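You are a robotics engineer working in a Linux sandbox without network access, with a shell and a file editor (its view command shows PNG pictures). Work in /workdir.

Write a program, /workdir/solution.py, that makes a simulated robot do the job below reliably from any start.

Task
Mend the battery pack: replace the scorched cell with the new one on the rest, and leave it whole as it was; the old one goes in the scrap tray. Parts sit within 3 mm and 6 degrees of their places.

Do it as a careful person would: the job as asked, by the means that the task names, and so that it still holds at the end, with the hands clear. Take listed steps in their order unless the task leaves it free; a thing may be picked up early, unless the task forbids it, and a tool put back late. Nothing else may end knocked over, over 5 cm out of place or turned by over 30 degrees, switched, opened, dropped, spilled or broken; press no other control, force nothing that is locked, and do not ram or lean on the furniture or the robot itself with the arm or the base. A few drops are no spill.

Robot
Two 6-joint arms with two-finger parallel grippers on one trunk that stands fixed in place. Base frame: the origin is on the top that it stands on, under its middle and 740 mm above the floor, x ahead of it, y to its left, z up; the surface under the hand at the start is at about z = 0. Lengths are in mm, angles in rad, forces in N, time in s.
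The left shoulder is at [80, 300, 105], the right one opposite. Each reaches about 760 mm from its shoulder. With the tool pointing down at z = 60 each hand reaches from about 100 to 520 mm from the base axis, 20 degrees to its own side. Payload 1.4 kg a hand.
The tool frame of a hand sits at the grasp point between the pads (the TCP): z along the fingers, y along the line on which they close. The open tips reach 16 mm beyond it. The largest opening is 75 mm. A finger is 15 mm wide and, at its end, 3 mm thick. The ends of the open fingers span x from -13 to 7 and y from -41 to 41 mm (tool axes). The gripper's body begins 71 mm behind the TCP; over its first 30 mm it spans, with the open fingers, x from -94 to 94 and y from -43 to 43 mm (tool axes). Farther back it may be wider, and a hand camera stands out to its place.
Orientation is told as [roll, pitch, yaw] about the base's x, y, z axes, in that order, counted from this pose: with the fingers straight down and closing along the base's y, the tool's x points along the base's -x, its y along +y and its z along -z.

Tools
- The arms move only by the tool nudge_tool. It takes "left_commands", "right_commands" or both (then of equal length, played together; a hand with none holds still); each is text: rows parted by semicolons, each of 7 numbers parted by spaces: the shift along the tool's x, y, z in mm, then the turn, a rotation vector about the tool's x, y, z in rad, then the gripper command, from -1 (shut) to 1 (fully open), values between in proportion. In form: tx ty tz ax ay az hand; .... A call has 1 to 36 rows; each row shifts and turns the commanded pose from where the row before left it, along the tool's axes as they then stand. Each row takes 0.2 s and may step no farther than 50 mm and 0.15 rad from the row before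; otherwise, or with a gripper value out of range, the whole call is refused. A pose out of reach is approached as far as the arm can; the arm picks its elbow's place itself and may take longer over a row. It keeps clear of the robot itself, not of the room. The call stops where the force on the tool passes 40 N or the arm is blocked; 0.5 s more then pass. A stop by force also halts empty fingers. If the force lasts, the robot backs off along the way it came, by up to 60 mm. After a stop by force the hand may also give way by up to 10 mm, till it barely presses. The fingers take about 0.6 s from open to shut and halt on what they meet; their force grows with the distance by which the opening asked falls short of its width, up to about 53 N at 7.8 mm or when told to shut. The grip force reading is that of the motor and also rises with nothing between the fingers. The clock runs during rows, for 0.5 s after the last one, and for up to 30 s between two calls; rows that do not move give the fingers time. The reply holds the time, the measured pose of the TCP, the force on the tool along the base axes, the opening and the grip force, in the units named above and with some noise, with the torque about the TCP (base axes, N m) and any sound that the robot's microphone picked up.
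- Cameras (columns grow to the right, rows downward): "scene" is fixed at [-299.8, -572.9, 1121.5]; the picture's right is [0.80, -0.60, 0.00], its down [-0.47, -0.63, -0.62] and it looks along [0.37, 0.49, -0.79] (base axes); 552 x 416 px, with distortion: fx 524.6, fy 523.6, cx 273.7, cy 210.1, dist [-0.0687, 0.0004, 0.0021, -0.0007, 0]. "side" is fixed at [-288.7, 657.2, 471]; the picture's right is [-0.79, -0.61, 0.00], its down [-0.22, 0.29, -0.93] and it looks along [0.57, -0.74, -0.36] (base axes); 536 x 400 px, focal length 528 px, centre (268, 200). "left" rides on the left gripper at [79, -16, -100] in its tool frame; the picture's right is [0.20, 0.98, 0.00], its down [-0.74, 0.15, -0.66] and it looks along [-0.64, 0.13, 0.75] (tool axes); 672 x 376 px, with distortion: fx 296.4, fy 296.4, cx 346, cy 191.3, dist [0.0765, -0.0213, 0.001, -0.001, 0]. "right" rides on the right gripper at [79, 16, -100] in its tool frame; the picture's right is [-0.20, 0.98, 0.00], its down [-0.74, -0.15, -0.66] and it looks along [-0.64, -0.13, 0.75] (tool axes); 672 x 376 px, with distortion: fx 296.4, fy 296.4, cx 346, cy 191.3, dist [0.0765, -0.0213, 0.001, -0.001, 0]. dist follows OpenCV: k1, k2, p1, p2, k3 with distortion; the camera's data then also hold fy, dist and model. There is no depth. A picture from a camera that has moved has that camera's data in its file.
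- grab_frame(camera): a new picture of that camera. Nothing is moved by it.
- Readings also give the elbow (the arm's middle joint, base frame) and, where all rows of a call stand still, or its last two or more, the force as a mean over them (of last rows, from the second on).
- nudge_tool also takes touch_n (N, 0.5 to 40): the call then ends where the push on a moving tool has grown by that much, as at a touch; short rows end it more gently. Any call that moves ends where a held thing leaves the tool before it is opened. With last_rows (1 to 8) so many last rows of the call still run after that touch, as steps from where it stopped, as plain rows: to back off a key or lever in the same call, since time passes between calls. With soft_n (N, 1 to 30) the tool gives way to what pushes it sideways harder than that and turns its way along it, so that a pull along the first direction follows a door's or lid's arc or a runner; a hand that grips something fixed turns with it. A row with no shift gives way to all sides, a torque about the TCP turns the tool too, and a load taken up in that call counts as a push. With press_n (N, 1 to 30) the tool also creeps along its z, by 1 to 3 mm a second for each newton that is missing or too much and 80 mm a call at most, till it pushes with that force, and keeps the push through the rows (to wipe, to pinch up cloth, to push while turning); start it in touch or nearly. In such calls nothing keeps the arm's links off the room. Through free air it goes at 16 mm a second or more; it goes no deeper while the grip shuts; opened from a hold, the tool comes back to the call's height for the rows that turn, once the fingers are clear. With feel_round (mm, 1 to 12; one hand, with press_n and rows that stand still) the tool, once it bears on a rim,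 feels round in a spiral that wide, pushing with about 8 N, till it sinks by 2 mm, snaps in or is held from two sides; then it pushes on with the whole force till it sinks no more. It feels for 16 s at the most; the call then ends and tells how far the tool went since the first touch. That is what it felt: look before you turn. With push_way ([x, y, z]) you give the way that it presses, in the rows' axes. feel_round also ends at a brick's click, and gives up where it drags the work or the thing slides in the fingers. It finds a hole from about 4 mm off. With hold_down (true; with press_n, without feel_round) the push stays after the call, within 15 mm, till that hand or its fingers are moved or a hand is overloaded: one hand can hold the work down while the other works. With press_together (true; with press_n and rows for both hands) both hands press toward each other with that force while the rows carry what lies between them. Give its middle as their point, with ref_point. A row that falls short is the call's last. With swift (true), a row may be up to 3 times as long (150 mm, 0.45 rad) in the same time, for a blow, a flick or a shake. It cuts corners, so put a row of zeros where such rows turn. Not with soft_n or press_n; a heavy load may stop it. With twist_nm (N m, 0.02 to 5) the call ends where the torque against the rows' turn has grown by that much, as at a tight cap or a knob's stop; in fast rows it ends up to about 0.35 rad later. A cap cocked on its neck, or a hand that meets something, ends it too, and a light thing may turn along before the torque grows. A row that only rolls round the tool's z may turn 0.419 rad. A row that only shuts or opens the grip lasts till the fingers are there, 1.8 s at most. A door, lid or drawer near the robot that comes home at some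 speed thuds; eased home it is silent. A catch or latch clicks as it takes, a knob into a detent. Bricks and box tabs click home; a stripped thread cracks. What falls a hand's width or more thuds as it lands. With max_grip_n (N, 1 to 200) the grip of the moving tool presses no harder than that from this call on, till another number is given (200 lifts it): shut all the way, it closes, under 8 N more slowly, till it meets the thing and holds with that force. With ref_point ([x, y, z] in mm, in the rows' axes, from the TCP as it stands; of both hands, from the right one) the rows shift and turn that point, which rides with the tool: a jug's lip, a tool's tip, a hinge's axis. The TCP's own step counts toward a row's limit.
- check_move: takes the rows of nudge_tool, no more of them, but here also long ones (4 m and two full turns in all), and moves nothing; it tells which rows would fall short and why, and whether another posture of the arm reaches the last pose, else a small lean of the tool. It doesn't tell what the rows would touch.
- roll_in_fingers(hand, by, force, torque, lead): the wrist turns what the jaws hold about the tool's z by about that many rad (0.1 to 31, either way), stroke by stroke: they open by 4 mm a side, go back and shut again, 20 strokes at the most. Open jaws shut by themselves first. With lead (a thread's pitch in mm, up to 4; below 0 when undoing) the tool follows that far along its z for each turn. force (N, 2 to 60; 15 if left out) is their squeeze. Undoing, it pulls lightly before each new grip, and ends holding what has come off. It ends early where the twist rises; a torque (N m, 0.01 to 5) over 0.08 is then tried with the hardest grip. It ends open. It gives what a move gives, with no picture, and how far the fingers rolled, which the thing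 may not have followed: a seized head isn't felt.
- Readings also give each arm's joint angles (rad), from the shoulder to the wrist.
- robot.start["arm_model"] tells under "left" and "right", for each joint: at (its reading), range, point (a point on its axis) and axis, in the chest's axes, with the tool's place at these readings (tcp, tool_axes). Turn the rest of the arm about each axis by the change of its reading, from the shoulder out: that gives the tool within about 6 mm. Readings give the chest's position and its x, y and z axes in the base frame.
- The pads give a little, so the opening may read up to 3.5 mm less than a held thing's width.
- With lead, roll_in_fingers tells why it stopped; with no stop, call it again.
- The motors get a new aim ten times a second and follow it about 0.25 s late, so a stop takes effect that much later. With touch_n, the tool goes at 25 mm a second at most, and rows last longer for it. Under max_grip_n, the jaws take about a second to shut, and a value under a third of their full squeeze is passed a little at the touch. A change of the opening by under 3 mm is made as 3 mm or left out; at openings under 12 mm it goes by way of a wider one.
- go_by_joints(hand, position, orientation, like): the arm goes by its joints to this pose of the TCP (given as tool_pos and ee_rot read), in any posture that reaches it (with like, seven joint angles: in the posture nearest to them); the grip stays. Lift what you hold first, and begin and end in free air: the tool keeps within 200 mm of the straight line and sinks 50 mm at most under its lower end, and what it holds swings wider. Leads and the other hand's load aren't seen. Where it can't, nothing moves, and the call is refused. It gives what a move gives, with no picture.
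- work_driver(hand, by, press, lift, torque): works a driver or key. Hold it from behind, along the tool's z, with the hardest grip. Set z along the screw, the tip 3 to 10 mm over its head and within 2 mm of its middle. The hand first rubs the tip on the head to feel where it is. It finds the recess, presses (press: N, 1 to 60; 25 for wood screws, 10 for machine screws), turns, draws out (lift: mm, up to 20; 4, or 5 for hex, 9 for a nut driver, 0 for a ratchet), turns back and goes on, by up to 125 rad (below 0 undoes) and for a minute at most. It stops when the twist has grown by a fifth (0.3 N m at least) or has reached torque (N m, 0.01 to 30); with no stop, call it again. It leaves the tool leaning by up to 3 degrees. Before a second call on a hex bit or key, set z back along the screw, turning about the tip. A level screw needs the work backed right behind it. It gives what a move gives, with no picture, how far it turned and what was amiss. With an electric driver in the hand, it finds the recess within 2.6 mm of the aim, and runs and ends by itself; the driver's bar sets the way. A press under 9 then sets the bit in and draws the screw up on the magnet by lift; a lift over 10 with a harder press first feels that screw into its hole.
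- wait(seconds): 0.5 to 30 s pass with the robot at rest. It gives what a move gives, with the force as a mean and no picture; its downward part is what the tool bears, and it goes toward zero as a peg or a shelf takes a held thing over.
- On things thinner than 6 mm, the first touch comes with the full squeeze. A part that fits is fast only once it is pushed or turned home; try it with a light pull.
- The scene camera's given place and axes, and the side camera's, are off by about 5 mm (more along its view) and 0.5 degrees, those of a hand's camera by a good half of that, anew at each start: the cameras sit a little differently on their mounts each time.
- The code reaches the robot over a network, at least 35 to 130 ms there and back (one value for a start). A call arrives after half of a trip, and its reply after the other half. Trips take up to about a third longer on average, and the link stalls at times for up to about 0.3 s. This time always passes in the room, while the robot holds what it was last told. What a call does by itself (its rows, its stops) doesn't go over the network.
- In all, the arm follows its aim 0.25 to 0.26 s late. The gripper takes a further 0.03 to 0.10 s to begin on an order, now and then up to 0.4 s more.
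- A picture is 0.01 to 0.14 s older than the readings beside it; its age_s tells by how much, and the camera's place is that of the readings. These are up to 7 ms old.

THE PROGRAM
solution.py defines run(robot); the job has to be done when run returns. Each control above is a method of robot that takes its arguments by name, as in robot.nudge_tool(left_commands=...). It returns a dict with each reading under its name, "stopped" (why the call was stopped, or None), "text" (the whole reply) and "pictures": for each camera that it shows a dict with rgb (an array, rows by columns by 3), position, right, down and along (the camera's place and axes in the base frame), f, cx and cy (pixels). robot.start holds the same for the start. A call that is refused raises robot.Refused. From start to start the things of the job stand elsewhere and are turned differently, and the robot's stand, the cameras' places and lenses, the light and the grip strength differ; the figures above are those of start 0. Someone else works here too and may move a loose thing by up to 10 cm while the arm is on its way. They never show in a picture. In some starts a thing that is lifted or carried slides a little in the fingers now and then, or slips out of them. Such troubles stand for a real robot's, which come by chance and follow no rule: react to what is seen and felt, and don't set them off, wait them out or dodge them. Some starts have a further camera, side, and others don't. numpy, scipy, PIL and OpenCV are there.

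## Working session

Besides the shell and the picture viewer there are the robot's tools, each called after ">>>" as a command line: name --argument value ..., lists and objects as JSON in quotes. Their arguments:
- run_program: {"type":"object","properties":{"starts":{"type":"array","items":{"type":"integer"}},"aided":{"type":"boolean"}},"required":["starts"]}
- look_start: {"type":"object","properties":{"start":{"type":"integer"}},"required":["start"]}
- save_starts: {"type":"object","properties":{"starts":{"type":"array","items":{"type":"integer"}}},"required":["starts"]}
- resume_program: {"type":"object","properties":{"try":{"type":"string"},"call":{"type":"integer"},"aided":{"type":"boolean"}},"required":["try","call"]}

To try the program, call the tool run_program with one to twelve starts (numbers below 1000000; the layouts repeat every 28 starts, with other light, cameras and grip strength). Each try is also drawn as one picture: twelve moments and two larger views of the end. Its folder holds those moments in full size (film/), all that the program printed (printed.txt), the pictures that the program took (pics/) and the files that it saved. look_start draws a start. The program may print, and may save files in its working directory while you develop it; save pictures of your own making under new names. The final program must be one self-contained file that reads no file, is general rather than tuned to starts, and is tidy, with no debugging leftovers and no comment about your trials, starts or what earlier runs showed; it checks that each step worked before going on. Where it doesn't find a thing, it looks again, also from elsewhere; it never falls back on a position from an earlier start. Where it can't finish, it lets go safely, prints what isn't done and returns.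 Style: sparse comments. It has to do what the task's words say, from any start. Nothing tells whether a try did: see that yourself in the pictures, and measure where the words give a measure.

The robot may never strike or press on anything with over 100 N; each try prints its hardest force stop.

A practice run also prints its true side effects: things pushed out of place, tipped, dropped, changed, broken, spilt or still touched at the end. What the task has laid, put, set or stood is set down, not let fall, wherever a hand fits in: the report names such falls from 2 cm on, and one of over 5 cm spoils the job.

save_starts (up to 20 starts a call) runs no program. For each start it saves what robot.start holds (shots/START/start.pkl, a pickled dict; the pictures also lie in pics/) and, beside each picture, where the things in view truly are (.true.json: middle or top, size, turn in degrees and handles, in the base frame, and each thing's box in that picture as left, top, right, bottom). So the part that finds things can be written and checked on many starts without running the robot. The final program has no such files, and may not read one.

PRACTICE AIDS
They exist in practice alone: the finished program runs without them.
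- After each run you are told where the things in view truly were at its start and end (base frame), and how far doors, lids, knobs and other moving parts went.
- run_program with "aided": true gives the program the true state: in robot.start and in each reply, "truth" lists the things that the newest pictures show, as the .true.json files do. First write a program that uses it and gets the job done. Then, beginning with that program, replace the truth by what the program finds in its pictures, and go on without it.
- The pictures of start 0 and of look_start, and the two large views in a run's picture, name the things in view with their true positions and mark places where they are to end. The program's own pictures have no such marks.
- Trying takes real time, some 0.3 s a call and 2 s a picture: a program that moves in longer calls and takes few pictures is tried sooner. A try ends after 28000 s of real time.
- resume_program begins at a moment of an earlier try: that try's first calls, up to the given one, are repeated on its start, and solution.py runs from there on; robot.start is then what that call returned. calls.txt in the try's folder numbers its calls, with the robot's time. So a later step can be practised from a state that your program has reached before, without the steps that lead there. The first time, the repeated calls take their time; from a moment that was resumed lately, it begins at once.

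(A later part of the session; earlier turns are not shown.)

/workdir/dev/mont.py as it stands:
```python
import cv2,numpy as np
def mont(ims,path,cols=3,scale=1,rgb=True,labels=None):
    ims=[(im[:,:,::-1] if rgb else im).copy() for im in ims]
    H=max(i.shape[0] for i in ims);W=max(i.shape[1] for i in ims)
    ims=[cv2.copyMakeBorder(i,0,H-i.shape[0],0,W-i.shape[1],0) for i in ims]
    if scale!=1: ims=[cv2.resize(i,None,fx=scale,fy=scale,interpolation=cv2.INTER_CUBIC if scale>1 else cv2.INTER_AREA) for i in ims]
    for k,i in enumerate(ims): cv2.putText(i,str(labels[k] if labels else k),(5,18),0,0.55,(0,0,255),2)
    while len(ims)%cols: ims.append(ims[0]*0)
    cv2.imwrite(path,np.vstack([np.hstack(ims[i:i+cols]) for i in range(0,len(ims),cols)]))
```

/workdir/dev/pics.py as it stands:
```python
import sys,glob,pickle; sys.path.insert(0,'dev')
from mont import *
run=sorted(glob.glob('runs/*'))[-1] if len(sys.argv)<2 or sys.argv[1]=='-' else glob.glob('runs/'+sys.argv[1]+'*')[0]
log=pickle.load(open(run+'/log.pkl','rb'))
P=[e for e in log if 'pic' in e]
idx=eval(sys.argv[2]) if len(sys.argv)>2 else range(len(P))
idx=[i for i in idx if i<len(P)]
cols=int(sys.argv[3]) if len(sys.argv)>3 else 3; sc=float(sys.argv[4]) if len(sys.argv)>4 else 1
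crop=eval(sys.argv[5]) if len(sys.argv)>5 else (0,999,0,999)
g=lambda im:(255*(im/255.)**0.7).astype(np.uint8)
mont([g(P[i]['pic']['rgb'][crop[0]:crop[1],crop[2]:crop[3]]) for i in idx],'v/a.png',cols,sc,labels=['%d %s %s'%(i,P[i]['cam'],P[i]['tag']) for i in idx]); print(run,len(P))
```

>>> run_program --starts '[1]' --aided true

```text
start 1: the program ran to its end; ended at 37 s after 24 calls; force stops 0; side effects: pack lid is still touched; pack clip1 is still touched; picture: runs/008_start1/film.png
truly, at the start (base frame, mm): battery shell middle [221.0, -15.0, 8.0], turned -35.0 degrees; cell middle [72.0, 129.0, 9.0], turned 25.0 degrees; battery lid middle [217.0, -20.0, 15.0], turned -35.0 degrees; lid clip middle [132.0, 39.0, 15.0], turned -35.0 degrees; lid clip middle [303.0, -79.0, 15.0], turned -35.0 degrees; scrap tray top [286.0, -288.0, 4.0], turned -125.0 degrees; scrap tray middle [286.0, -288.0, 14.0], turned -125.0 degrees; rest middle [270.0, 260.0, 7.0], turned -90.0 degrees; leaflet middle [523.0, -34.0, 133.0], turned -89.0 degrees; orange keycap middle [231.0, 522.0, 12.0], turned -90.0 degrees; switch plate middle [350.0, 580.0, 16.0], turned -90.0 degrees; thumb nut middle [290.0, 580.0, 12.0], turned 0.0 degrees; keycap board middle [265.0, 580.0, 7.0], turned -90.0 degrees; red keycap middle [173.0, 522.0, 12.0], turned -90.0 degrees; purple keycap middle [231.0, 580.0, 12.0], turned -90.0 degrees; blue keycap middle [173.0, 580.0, 12.0], turned -90.0 degrees
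truly, at the end (base frame, mm): battery shell middle [221.0, -14.0, 8.0], turned -35.0 degrees; cell middle [72.0, 129.0, 9.0], turned 25.0 degrees; battery lid middle [217.0, -19.0, 15.0], turned -35.0 degrees; lid clip middle [132.0, 40.0, 15.0], turned -35.0 degrees; lid clip middle [286.0, -69.0, 55.0], turned -36.0 degrees; scrap tray top [286.0, -288.0, 4.0], turned -125.0 degrees; scrap tray middle [286.0, -288.0, 14.0], turned -125.0 degrees; leaflet middle [523.0, -34.0, 133.0], turned -89.0 degrees; rest middle [270.0, 260.0, 7.0], turned -90.0 degrees
5.0, 0), ('battery lid', [217.0, -20.0, 15.0], -35.0, 0), ('lid clip', [132.0, 39.0, 15.0], -35.0, 0), ('lid clip', [303.0, -79.0, 15.0], -35.0, 0)]
   truth [('battery shell', [221.0, -14.0, 8.0], -35.0, 0), ('cell', [72.0, 129.0, 9.0], 25.0, 0), ('battery lid', [217.0, -20.0, 15.0], -35.0, 0), ('lid clip', [132.0, 39.0, 15.0], -35.0, 0), ('lid clip', [303.0, -79.0, 15.0], -35.0, 0)]
20 left push [0, 0, -5] da [0. 0. 0. 0. 0. 0.] t 24.5 None tcp [232.5 -29.9  37. ] cmd-read [ -7.6  13.6 -15.5] F [-0.6, -0.3, 2.7] w 0.0 42.9 []
21 left push [0, 0, -15] da [ -0.   6.   8.   4. -21.  -0.] t 26.3 None tcp [230.2 -28.3  34. ] cmd-read [-23.8  39.4 -40.9] F [-0.2, -1.2, 12.1] w 0.0 42.7 []
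22 left push [0, 0, -25] da [ -2.   9.  12.   8. -30.  -2.] t 28.1 None tcp [227.9 -26.2  30.2] cmd-read [-40.8  66.4 -59.2] F [0.7, -0.1, 21.6] w 0.0 43.2 []
23 left push [0, 0, -32] da [ -4.  12.  21.   7. -36.  -3.] t 29.9 None tcp [226.8 -25.5  25.8] cmd-read [-53.2  87.4 -66.6] F [0.5, -2.3, 28.0] w 0.0 43.2 []
24 right push [0, 0, 8] da [0. 0. 0. 0. 0. 0.] t 31.3 None tcp [303.8 -79.6  24.9] cmd-read [-7.1  8.  28.6] F [0.8, 0.9, -9.8] w 40.1 58.6 []
     left [226.5 -25.5  25.8] [-0.9, -1.8, 28.1]
25 right push [0, 0, 10] da [ 0.  0. -0.  2.  6. -3.] t 32.7 None tcp [303.8 -79.6  25. ] cmd-read [-8.7  9.6 34.2] F [0.1, 0.9, -12.9] w 40.1 58.9 []
     left [226.5 -25.5  25.8] [-0.3, -1.7, 28.2]
26 right push [0, 0, 12] da [-0. -0.  0.  1.  7. -4.] t 34.1 None tcp [303.7 -79.4  25.1] cmd-read [-10.8  10.9  39.7] F [2.1, 1.0, -13.8] w 40.1 58.9 []
     left [226.5 -25.5  25.8] [0.5, -1.8, 28.2]
27 right push [0, 0, 14] da [-0. -0.  0.  1.  8. -3.] t 35.5 None tcp [304.  -79.8  25.4] cmd-read [-13.3  12.4  45.1] F [-1.1, 0.0, -17.0] w 40.1 59.0 []
     left [226.5 -25.5  25.8] [-0.1, -1.8, 27.7]
28 right push [0, 0, 16] da [-2.  0. -1.  3.  8. -4.] t 36.9 None tcp [288.1 -71.2  63.9] cmd-read [-1.   4.4 11.8] F [-0.2, -1.1, -2.6] w 40.1 58.7 ['heard: pop']
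     left [226.5 -25.5  25.8] [0.1, -1.9, 26.3]
   truth [('battery shell', [221.0, -14.0, 8.0], -35.0, 0), ('cell', [72.0, 129.0, 9.0], 25.0, 0), ('battery lid', [217.0, -19.0, 15.0], -35.0, 0), ('lid clip', [132.0, 40.0, 15.0], -35.0, 0), ('lid clip', [286.0, -69.0, 55.0], -36.0, 7)]
   truth [('battery shell', [221.0, -14.0, 8.0], -35.0, 0), ('cell', [72.0, 129.0, 9.0], 25.0, 0), ('battery lid', [217.0, -19.0, 15.0], -35.0, 0), ('lid clip', [132.0, 40.0, 15.0], -35.0, 0), ('lid clip', [286.0, -69.0, 55.0], -36.0, 7)]
```

```bash
cd /workdir; grep -v truth $(ls -d runs/* | tail -1)/printed.txt | cut -c1-280 | head -16; python3 dev/pics.py - "range(9)" 2 1
```

```text
2 right goto t 2.4 None tcp [ 289.3 -148.   127.7] cmd-read [-7.  -3.1  5.9] F [4.6, 2.1, 0.7] w 75.1 0.0 []
4 right goto it0 t 4.6 None tcp [302.5 -79.6  70.5] cmd-read [ 0.   1.8 -7.2] F [0.1, 0.6, 1.7] w 75.1 0.1 []
9 right goto it2 t 9.4 None tcp [304.6 -80.5  24.7] cmd-read [-0.8  2.6 -5. ] F [-3.1, -1.4, 0.8] w 75.1 0.0 []
10 right grip t 11.2 None tcp [304.5 -80.2  24.4] cmd-read [-0.8  2.3 -4.9] F [-1.9, -1.5, 1.5] w 40.1 58.1 []
12 left goto t 13.3 None tcp [279.7 201.5 131.2] cmd-read [-4.2 -3.4  0.7] F [4.3, 0.1, 2.4] w 75.1 0.1 []
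13 left grip t 15.1 None tcp [279.3 201.5 130.9] cmd-read [-3.9 -3.3  0.9] F [3.7, -1.1, 2.0] w 0.0 43.3 []
15 left goto it0 t 20.5 None tcp [211.7 -15.1  86.1] cmd-read [ -2.7  -1.4 -10.3] F [1.0, 0.4, 2.7] w 0.0 42.9 []
17 left goto it0 t 22.5 None tcp [236.5 -32.2  43.1] cmd-read [ -1.1   0.8 -11. ] F [0.1, -1.2, 1.4] w 0.0 43.4 []
20 left push [0, 0, -5] da [0. 0. 0. 0. 0. 0.] t 24.5 None tcp [232.5 -29.9  37. ] cmd-read [ -7.6  13.6 -15.5] F [-0.6, -0.3, 2.7] w 0.0 42.9 []
21 left push [0, 0, -15] da [ -0.   6.   8.   4. -21.  -0.] t 26.3 None tcp [230.2 -28.3  34. ] cmd-read [-23.8  39.4 -40.9] F [-0.2, -1.2, 12.1] w 0.0 42.7 []
22 left push [0, 0, -25] da [ -2.   9.  12.   8. -30.  -2.] t 28.1 None tcp [227.9 -26.2  30.2] cmd-read [-40.8  66.4 -59.2] F [0.7, -0.1, 21.6] w 0.0 43.2 []
23 left push [0, 0, -32] da [ -4.  12.  21.   7. -36.  -3.] t 29.9 None tcp [226.8 -25.5  25.8] cmd-read [-53.2  87.4 -66.6] F [0.5, -2.3, 28.0] w 0.0 43.2 []
24 right push [0, 0, 8] da [0. 0. 0. 0. 0. 0.] t 31.3 None tcp [303.8 -79.6  24.9] cmd-read [-7.1  8.  28.6] F [0.8, 0.9, -9.8] w 40.1 58.6 []
     left [226.5 -25.5  25.8] [-0.9, -1.8, 28.1]
25 right push [0, 0, 10] da [ 0.  0. -0.  2.  6. -3.] t 32.7 None tcp [303.8 -79.6  25. ] cmd-read [-8.7  9.6 34.2] F [0.1, 0.9, -12.9] w 40.1 58.9 []
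     left [226.5 -25.5  25.8] [-0.3, -1.7, 28.2]
runs/008_start1 4
```

View /workdir/v/a.png

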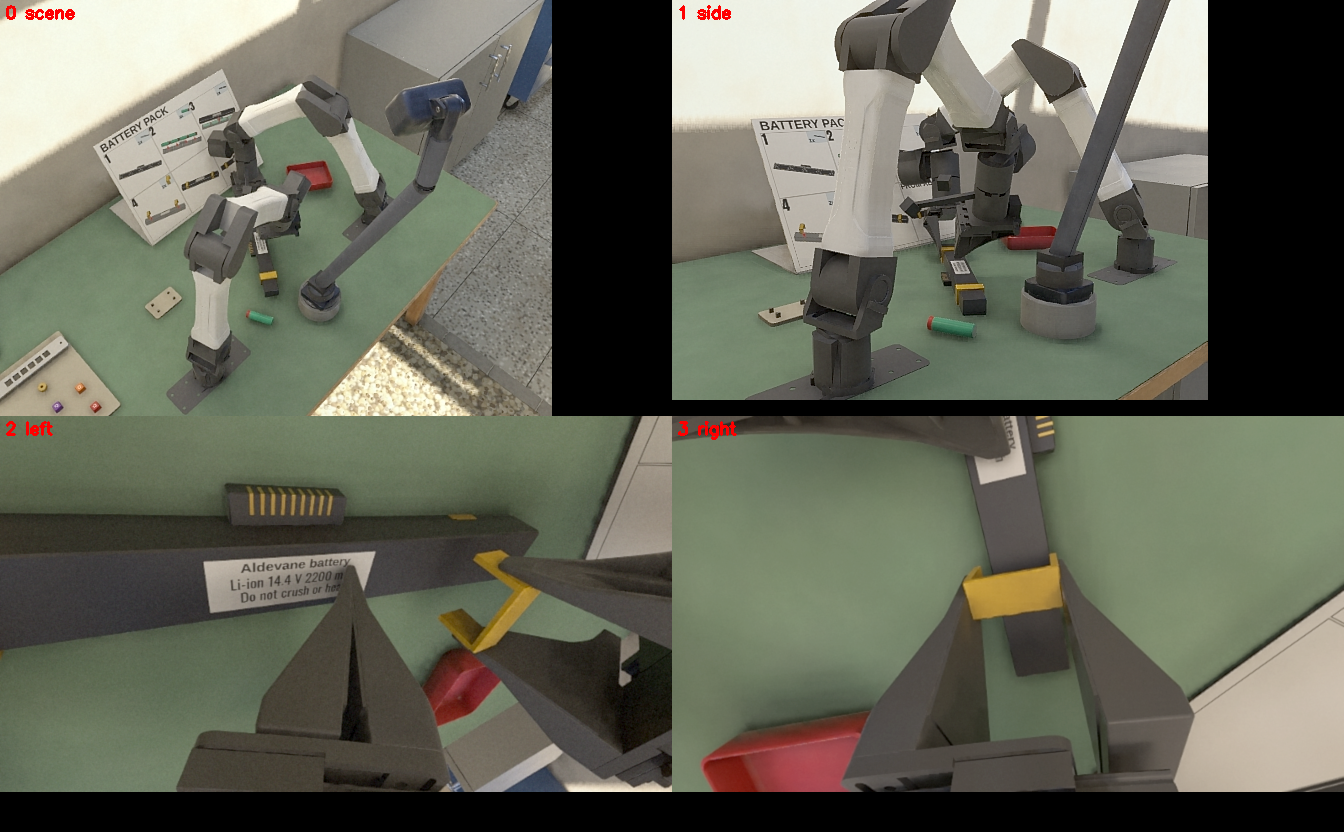

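```bash
cd /workdir; ls; ls dev runs; wc -l dev/*.py; cat dev/kin.py
```

```text
dev
pics
runs
shots
solution.py
start0
truth.txt
v
dev:
e1.py
exp.py
id1.py
id2.py
id3.py
k1.py
kin.py
lib0.py
mont.py
pics.py
plot.py
t1.pkl
t1.py
t2.pkl
t2.py
t3.py
t4.py
vis0.py

runs:
003_start3
004_start1
005_start1
006_start1
007_start1
008_start1
   20 dev/e1.py
   65 dev/exp.py
   16 dev/id1.py
   12 dev/id2.py
   22 dev/id3.py
   31 dev/k1.py
   48 dev/kin.py
   15 dev/lib0.py
    9 dev/mont.py
   11 dev/pics.py
   12 dev/plot.py
   21 dev/t1.py
   48 dev/t2.py
   13 dev/t3.py
   29 dev/t4.py
  120 dev/vis0.py
  492 total
import numpy as np, cv2, pickle, time
from scipy.spatial.transform import Rotation as Rot
R0=np.diag([-1.,1.,-1.])
RT=np.array([[0,0,1.],[0,1,0],[-1,0,0]])
SIDE={'left':1,'right':-1}
def rx(a): c,s=np.cos(a),np.sin(a); return np.array([[1,0,0],[0,c,-s],[0,s,c]])
def ry(a): c,s=np.cos(a),np.sin(a); return np.array([[c,0,s],[0,1,0],[-s,0,c]])
def rz(a): c,s=np.cos(a),np.sin(a); return np.array([[c,-s,0],[s,c,0],[0,0,1]])
def rexp(v): return cv2.Rodrigues(np.asarray(v,float))[0]
def rlog(R): return Rot.from_matrix(R).as_rotvec()
def rpy2R(r): return rz(r[2])@ry(r[1])@rx(r[0])@R0
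def R2rpy(R): return Rot.from_matrix(R@R0.T).as_euler('xyz')
def wrap(a): return (a+np.pi)%(2*np.pi)-np.pi
def pose(r,h): return np.array(r[h+'_tool_pos'],float), rpy2R(r[h+'_ee_rot'])
def canon(h,q):
    s=SIDE[h]; return np.array([-s*q[0],q[1],q[3]-np.pi/2,q[4],s*(q[5]-np.pi/2),-s*q[6]])
def fk(h,a,full=False):
    R1=rz(a[0]); p1=np.array([60,300.*SIDE[h],105]); p2=p1+R1@[20,0,0]
    R2=R1@ry(a[1]); p3=p2+R2@[0,0,264]
    R3=R2@ry(a[2]); p4=p3+R3@[245,0,60]
    R4=R3@ry(a[3]); p5=p4+R4@[74,0,0]
    R5=R4@rz(a[4]); R6=R5@rx(a[5])
    p=p5+R6@[166.3,0,-44]; R=R6@RT
    if not full: return p,R
    P=np.array([p1,p2,p3,p4,p5,p5]); A=np.array([[0,0,1],R1[:,1],R1[:,1],R1[:,1],R4[:,2],R5[:,0]])
    J=np.vstack([np.cross(A,p-P).T,A.T])
    return p,R,P,A,J
def ik(h,p,R):
    w=p-R@[44,0,166.3]-[60,300.*SIDE[h],105]
    a1=np.arctan2(w[1],w[0])
    M=rz(-a1)@R@RT.T
    a5=np.arcsin(np.clip(M[1,0],-1,1)); pit=np.arctan2(-M[2,0],M[0,0]); a6=np.arctan2(-M[1,2],M[1,1])
    x=np.hypot(w[0],w[1])-20-74*np.cos(pit); z=w[2]+74*np.sin(pit)
    L1,L2=264,np.hypot(245,60); d=np.hypot(x,z)
    c=(L1*L1+d*d-L2*L2)/(2*L1*d)
    if abs(c)>1: return None
    a2=np.arctan2(x,z)-np.arccos(c)
    a3=np.arctan2(-(z-L1*np.cos(a2)),x-L1*np.sin(a2))+np.arctan2(60,245)-a2
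    return np.array([a1,a2,a3,wrap(pit-a2-a3),a5,a6])
def rows_to(p,R,p1,R1,g,step=40,astep=0.12,n=None):
    rv=rlog(R.T@R1)
    if n is None: n=max(1,int(np.ceil(max(np.linalg.norm(p1-p)/step,np.linalg.norm(rv)/astep))))
    out=[];Rc=R
    for i in range(n):
        out.append(list(Rc.T@(p1-p)/n)+list(rv/n)+[g])
        Rc=Rc@rexp(rv/n)
    return out
def txt(rows): return '; '.join(' '.join('%.5f'%v for v in r) for r in rows)
```

```bash
cd /workdir; cat dev/exp.py; echo -------; cat dev/e1.py; echo ------; cat dev/pics.py; echo -----; cat runs/008_start1/calls.txt | cut -c1-200; cat runs/008_start1/printed.txt | cut -c1-250 | tail -40
```

```text
def T_of(R,p):
    T=np.eye(4);T[:3,:3]=R;T[:3,3]=p;return T
def inv(T): return T_of(T[:3,:3].T,-T[:3,:3].T@T[:3,3])
def app(T,P): return np.asarray(P)@T[:3,:3].T+T[:3,3]
def twist(x): return T_of(rexp(x[3:]),x[:3])
def flat(x,y,yaw,z=0): return T_of(rz(yaw),[x,y,z])
np.set_printoptions(precision=1,suppress=True,linewidth=200)
CAL={'right':(np.radians([0.6,0.71,-0.54,-2.96,0.25,1.13]),np.r_[-8.55,-2.61,-1.29,np.radians([.63,-1.39,-.7])]),
     'left':(np.radians([-0.21,0.47,-0.24,2.63,2.6,5.96]),np.r_[7.8,-5.8,-3.4,np.radians([-.06,-.23,-.66])])}
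DB=np.array([7,22,19,18,21,14])*1e-3; CE=np.array([0,-5,0,-2,0,0])*1e-3
LOG=[]
class Arm:
    def __init__(s,robot,h):
        s.robot=robot;s.h=h;s.r=robot.start;s.c=pose(s.r,h);s.g=np.clip(s.r[h+'_gripper_width']/37.5-1,-1,1)
        Bc=flat(217,-20,0); s.B=Bc@twist(CAL[h][1])@inv(Bc); s.off=CAL[h][0]
    def a(s): return (ik(s.h,*pose(s.r,s.h))+canon(s.h,s.r[s.h+'_joint angles']))/2
    def T(s,a=None):
        p,R=fk(s.h,(s.a() if a is None else a)+s.off); return s.B@T_of(R,p)
    def ik(s,T):
        T=inv(s.B)@T; return ik(s.h,T[:3,3],T[:3,:3])-s.off
    def send(s,As,still=1,tag='',**kw):
        rows=[]
        for a in As:
            p1,R1=fk(s.h,a); rows+=rows_to(*s.c,p1,R1,s.g); s.c=p1,R1
        s.r=s.robot.nudge_tool(**{s.h+'_commands':txt(rows+[[0]*6+[s.g]]*still)},**kw)
        s.show(tag)
    def show(s,tag):
        r=s.r;h=s.h;LOG.append(dict(h=h,r=r,cmd=s.c,tag=tag))
        if tag or r['stopped'] or 'out of reach' in r['text']: print(len(LOG),h,tag,'t',r['t'],r['stopped'],'tcp',s.T()[:3,3],'cmd-read',s.c[0]-pose(r,h)[0],'F',r[h+'_force'],'w',r[h+'_gripper_width'],r[h+'_grasp_force'],[l for l in r['text'].split('\n') if not l.startswith(('left_','right_','chest','t:')) and 'joints allow' not in l])
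    def grip(s,w,tag='grip',**kw):
        s.g=np.clip(w/37.5-1,-1,1); s.send([],4,tag,**kw)
    def goto(s,T,tol=1.0,n=8,step=25,tag='goto'):
        at=s.ik(T); T0=s.T(); a=s.a()
        k=max(1,int(np.ceil(max(np.linalg.norm(T[:3,3]-T0[:3,3])/step,np.linalg.norm(rlog(T0[:3,:3].T@T[:3,:3]))/.1))))
        rv=rlog(T0[:3,:3].T@T[:3,:3]); As=[]
        for i in range(1,k+1):
            b=s.ik(T_of(T0[:3,:3]@rexp(rv*i/k),T0[:3,3]+(T[:3,3]-T0[:3,3])*i/k)); As.append(b+CE+DB*np.clip((b-a)/.003,-1,1)*.85); a=b
        s.send(As)
        extra=np.zeros(6)
        for it in range(n):
            e=at-s.a(); d=s.T()[:3,3]-T[:3,3]
            if np.linalg.norm(d)<tol and abs(e).max()<.012: break
            mv=abs(e)>np.array([2,2,2,3,3,4])*1e-3; a=s.a()
            s.send([np.where(mv,at+np.sign(e)*(DB*.85+extra),a)+CE])
            e2=at-s.a(); extra=np.where(mv&(np.sign(e2)==np.sign(e))&(abs(e2)>.5*abs(e)),extra+.003,0)
        s.show(tag+' it%d'%it if n else tag)
    def shift(s,d,n=1,tag='shift',**kw):
        p,R=s.c; s.send([ik(s.h,p+np.array(d)*i/n,R) for i in range(1,n+1)],2,tag,**kw)
    def pic(s,cam=None,tag=''):
        cam=cam or s.h
        g=s.robot.grab_frame(camera=cam);LOG.append(dict(pic=g['pictures'][cam],cam=cam,tag=tag,r=s.r,truth=g.get('truth')))
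        if g.get('truth'): print('   truth',[(t['name'],t['centre'],t['yaw'],t.get('tilt')) for t in g['truth'] if 'centre' in t and any(w in t['name'] for w in('cell','clip','batt'))])
def tool(p,yaw,pitch=0,roll=0): return T_of(rpy2R([roll,pitch,yaw]),p)
def look(p,yaw,pitch,d): 
    T=tool(p,yaw,pitch); return T@T_of(np.eye(3),[-5,0,-d])
def save(): pickle.dump(LOG,open('log.pkl','wb'))
K=np.array([80,80,80,10,10,10.])
def push(s,F,a=None,n=4,tag='push',**kw):
    a=s.a() if a is None else a
    J=fk(s.h,a,True)[4]; d=J[:3].T@np.array(F)/1000/K
    c0=ik(s.h,*s.c); c1=a+CE+d+DB*np.clip(d/.02,-1,1)*.5
    s.send([c0+(c1-c0)*i/n for i in range(1,n+1)],2,'%s %s da %s'%(tag,F,np.round((s.a()-a)*1000)),**kw)
Arm.push=push

def lean(P,x,z,yaw,ang,tip=0): return P@T_of(ry(ang)@rpy2R([0,0,yaw]),[x,0,z])@T_of(np.eye(3),[0,0,-tip])
-------
def run(robot):
    L,R=Arm(robot,'left'),Arm(robot,'right')
    yaw=np.arctan2(-118,171); P=flat(217.4,-20,yaw)
    try:
        R.goto(tool([290,-150,130],0),n=0)
        R.goto(lean(P,104,70,0,.35),2)
        R.goto(lean(P,106,24,0,.35),1.5,step=10,n=3)
        R.grip(0)
        L.goto(tool([280,200,130],0),n=0); L.grip(0)
        L.goto(lean(P,0,70,-np.pi/2,-.45,16),3)
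        L.goto(lean(P,30,27,-np.pi/2,-.45,16),2,step=10,n=3)
        L.pic('scene');L.pic('side')
        a=L.a()
        for f in (5,15,25,32): L.push([0,0,-f],a)
        a=R.a(); z0=R.T()[2,3]
        for f in range(8,36,2):
            R.push([0,0,f],a,2); L.r=R.r; print('     left',L.T()[:3,3],L.r['left_force'])
            if R.T()[2,3]>z0+12: break
        L.pic();R.pic()
    finally: save()
------
import sys,glob,pickle; sys.path.insert(0,'dev')
from mont import *
run=sorted(glob.glob('runs/*'))[-1] if len(sys.argv)<2 or sys.argv[1]=='-' else glob.glob('runs/'+sys.argv[1]+'*')[0]
log=pickle.load(open(run+'/log.pkl','rb'))
P=[e for e in log if 'pic' in e]
idx=eval(sys.argv[2]) if len(sys.argv)>2 else range(len(P))
idx=[i for i in idx if i<len(P)]
cols=int(sys.argv[3]) if len(sys.argv)>3 else 3; sc=float(sys.argv[4]) if len(sys.argv)>4 else 1
crop=eval(sys.argv[5]) if len(sys.argv)>5 else (0,999,0,999)
g=lambda im:(255*(im/255.)**0.7).astype(np.uint8)
mont([g(P[i]['pic']['rgb'][crop[0]:crop[1],crop[2]:crop[3]]) for i in idx],'v/a.png',cols,sc,labels=['%d %s %s'%(i,P[i]['cam'],P[i]['tag']) for i in idx]); print(run,len(P))
-----
1 2.4 s nudge_tool
2 4.6 s nudge_tool
3 6.4 s nudge_tool
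4 7.4 s nudge_tool
5 8.4 s nudge_tool
6 9.4 s nudge_tool
7 11.2 s nudge_tool
8 13.3 s nudge_tool
9 15.1 s nudge_tool
10 20.5 s nudge_tool
11 22.5 s nudge_tool
12 22.6 s grab_frame
13 22.7 s grab_frame
14 24.5 s nudge_tool
15 26.3 s nudge_tool
16 28.1 s nudge_tool
17 29.9 s nudge_tool
18 31.3 s nudge_tool
19 32.7 s nudge_tool
20 34.1 s nudge_tool
21 35.5 s nudge_tool
22 36.9 s nudge_tool
23 37.0 s grab_frame
24 37.1 s grab_frame
2 right goto t 2.4 None tcp [ 289.3 -148.   127.7] cmd-read [-7.  -3.1  5.9] F [4.6, 2.1, 0.7] w 75.1 0.0 []
4 right goto it0 t 4.6 None tcp [302.5 -79.6  70.5] cmd-read [ 0.   1.8 -7.2] F [0.1, 0.6, 1.7] w 75.1 0.1 []
9 right goto it2 t 9.4 None tcp [304.6 -80.5  24.7] cmd-read [-0.8  2.6 -5. ] F [-3.1, -1.4, 0.8] w 75.1 0.0 []
10 right grip t 11.2 None tcp [304.5 -80.2  24.4] cmd-read [-0.8  2.3 -4.9] F [-1.9, -1.5, 1.5] w 40.1 58.1 []
12 left goto t 13.3 None tcp [279.7 201.5 131.2] cmd-read [-4.2 -3.4  0.7] F [4.3, 0.1, 2.4] w 75.1 0.1 []
13 left grip t 15.1 None tcp [279.3 201.5 130.9] cmd-read [-3.9 -3.3  0.9] F [3.7, -1.1, 2.0] w 0.0 43.3 []
15 left goto it0 t 20.5 None tcp [211.7 -15.1  86.1] cmd-read [ -2.7  -1.4 -10.3] F [1.0, 0.4, 2.7] w 0.0 42.9 []
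17 left goto it0 t 22.5 None tcp [236.5 -32.2  43.1] cmd-read [ -1.1   0.8 -11. ] F [0.1, -1.2, 1.4] w 0.0 43.4 []
   truth [('battery shell', [221.0, -14.0, 8.0], -35.0, 0), ('cell', [72.0, 129.0, 9.0], 25.0, 0), ('battery lid', [217.0, -20.0, 15.0], -35.0, 0), ('lid clip', [132.0, 39.0, 15.0], -35.0, 0), ('lid clip', [303.0, -79.0, 15.0], -35.0, 0)]
   truth [('battery shell', [221.0, -14.0, 8.0], -35.0, 0), ('cell', [72.0, 129.0, 9.0], 25.0, 0), ('battery lid', [217.0, -20.0, 15.0], -35.0, 0), ('lid clip', [132.0, 39.0, 15.0], -35.0, 0), ('lid clip', [303.0, -79.0, 15.0], -35.0, 0)]
20 left push [0, 0, -5] da [0. 0. 0. 0. 0. 0.] t 24.5 None tcp [232.5 -29.9  37. ] cmd-read [ -7.6  13.6 -15.5] F [-0.6, -0.3, 2.7] w 0.0 42.9 []
21 left push [0, 0, -15] da [ -0.   6.   8.   4. -21.  -0.] t 26.3 None tcp [230.2 -28.3  34. ] cmd-read [-23.8  39.4 -40.9] F [-0.2, -1.2, 12.1] w 0.0 42.7 []
22 left push [0, 0, -25] da [ -2.   9.  12.   8. -30.  -2.] t 28.1 None tcp [227.9 -26.2  30.2] cmd-read [-40.8  66.4 -59.2] F [0.7, -0.1, 21.6] w 0.0 43.2 []
23 left push [0, 0, -32] da [ -4.  12.  21.   7. -36.  -3.] t 29.9 None tcp [226.8 -25.5  25.8] cmd-read [-53.2  87.4 -66.6] F [0.5, -2.3, 28.0] w 0.0 43.2 []
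24 right push [0, 0, 8] da [0. 0. 0. 0. 0. 0.] t 31.3 None tcp [303.8 -79.6  24.9] cmd-read [-7.1  8.  28.6] F [0.8, 0.9, -9.8] w 40.1 58.6 []
     left [226.5 -25.5  25.8] [-0.9, -1.8, 28.1]
25 right push [0, 0, 10] da [ 0.  0. -0.  2.  6. -3.] t 32.7 None tcp [303.8 -79.6  25. ] cmd-read [-8.7  9.6 34.2] F [0.1, 0.9, -12.9] w 40.1 58.9 []
     left [226.5 -25.5  25.8] [-0.3, -1.7, 28.2]
26 right push [0, 0, 12] da [-0. -0.  0.  1.  7. -4.] t 34.1 None tcp [303.7 -79.4  25.1] cmd-read [-10.8  10.9  39.7] F [2.1, 1.0, -13.8] w 40.1 58.9 []
     left [226.5 -25.5  25.8] [0.5, -1.8, 28.2]
27 right push [0, 0, 14] da [-0. -0.  0.  1.  8. -3.] t 35.5 None tcp [304.  -79.8  25.4] cmd-read [-13.3  12.4  45.1] F [-1.1, 0.0, -17.0] w 40.1 59.0 []
     left [226.5 -25.5  25.8] [-0.1, -1.8, 27.7]
28 right push [0, 0, 16] da [-2.  0. -1.  3.  8. -4.] t 36.9 None tcp [288.1 -71.2  63.9] cmd-read [-1.   4.4 11.8] F [-0.2, -1.1, -2.6] w 40.1 58.7 ['heard: pop']
     left [226.5 -25.5  25.8] [0.1, -1.9, 26.3]
   truth [('battery shell', [221.0, -14.0, 8.0], -35.0, 0), ('cell', [72.0, 129.0, 9.0], 25.0, 0), ('battery lid', [217.0, -19.0, 15.0], -35.0, 0), ('lid clip', [132.0, 40.0, 15.0], -35.0, 0), ('lid clip', [286.0, -69.0, 55.0], -36.0, 7)]
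   truth [('battery shell', [221.0, -14.0, 8.0], -35.0, 0), ('cell', [72.0, 129.0, 9.0], 25.0, 0), ('battery lid', [217.0, -19.0, 15.0], -35.0, 0), ('lid clip', [132.0, 40.0, 15.0], -35.0, 0), ('lid clip', [286.0, -69.0, 55.0], -36.0, 7)]
```

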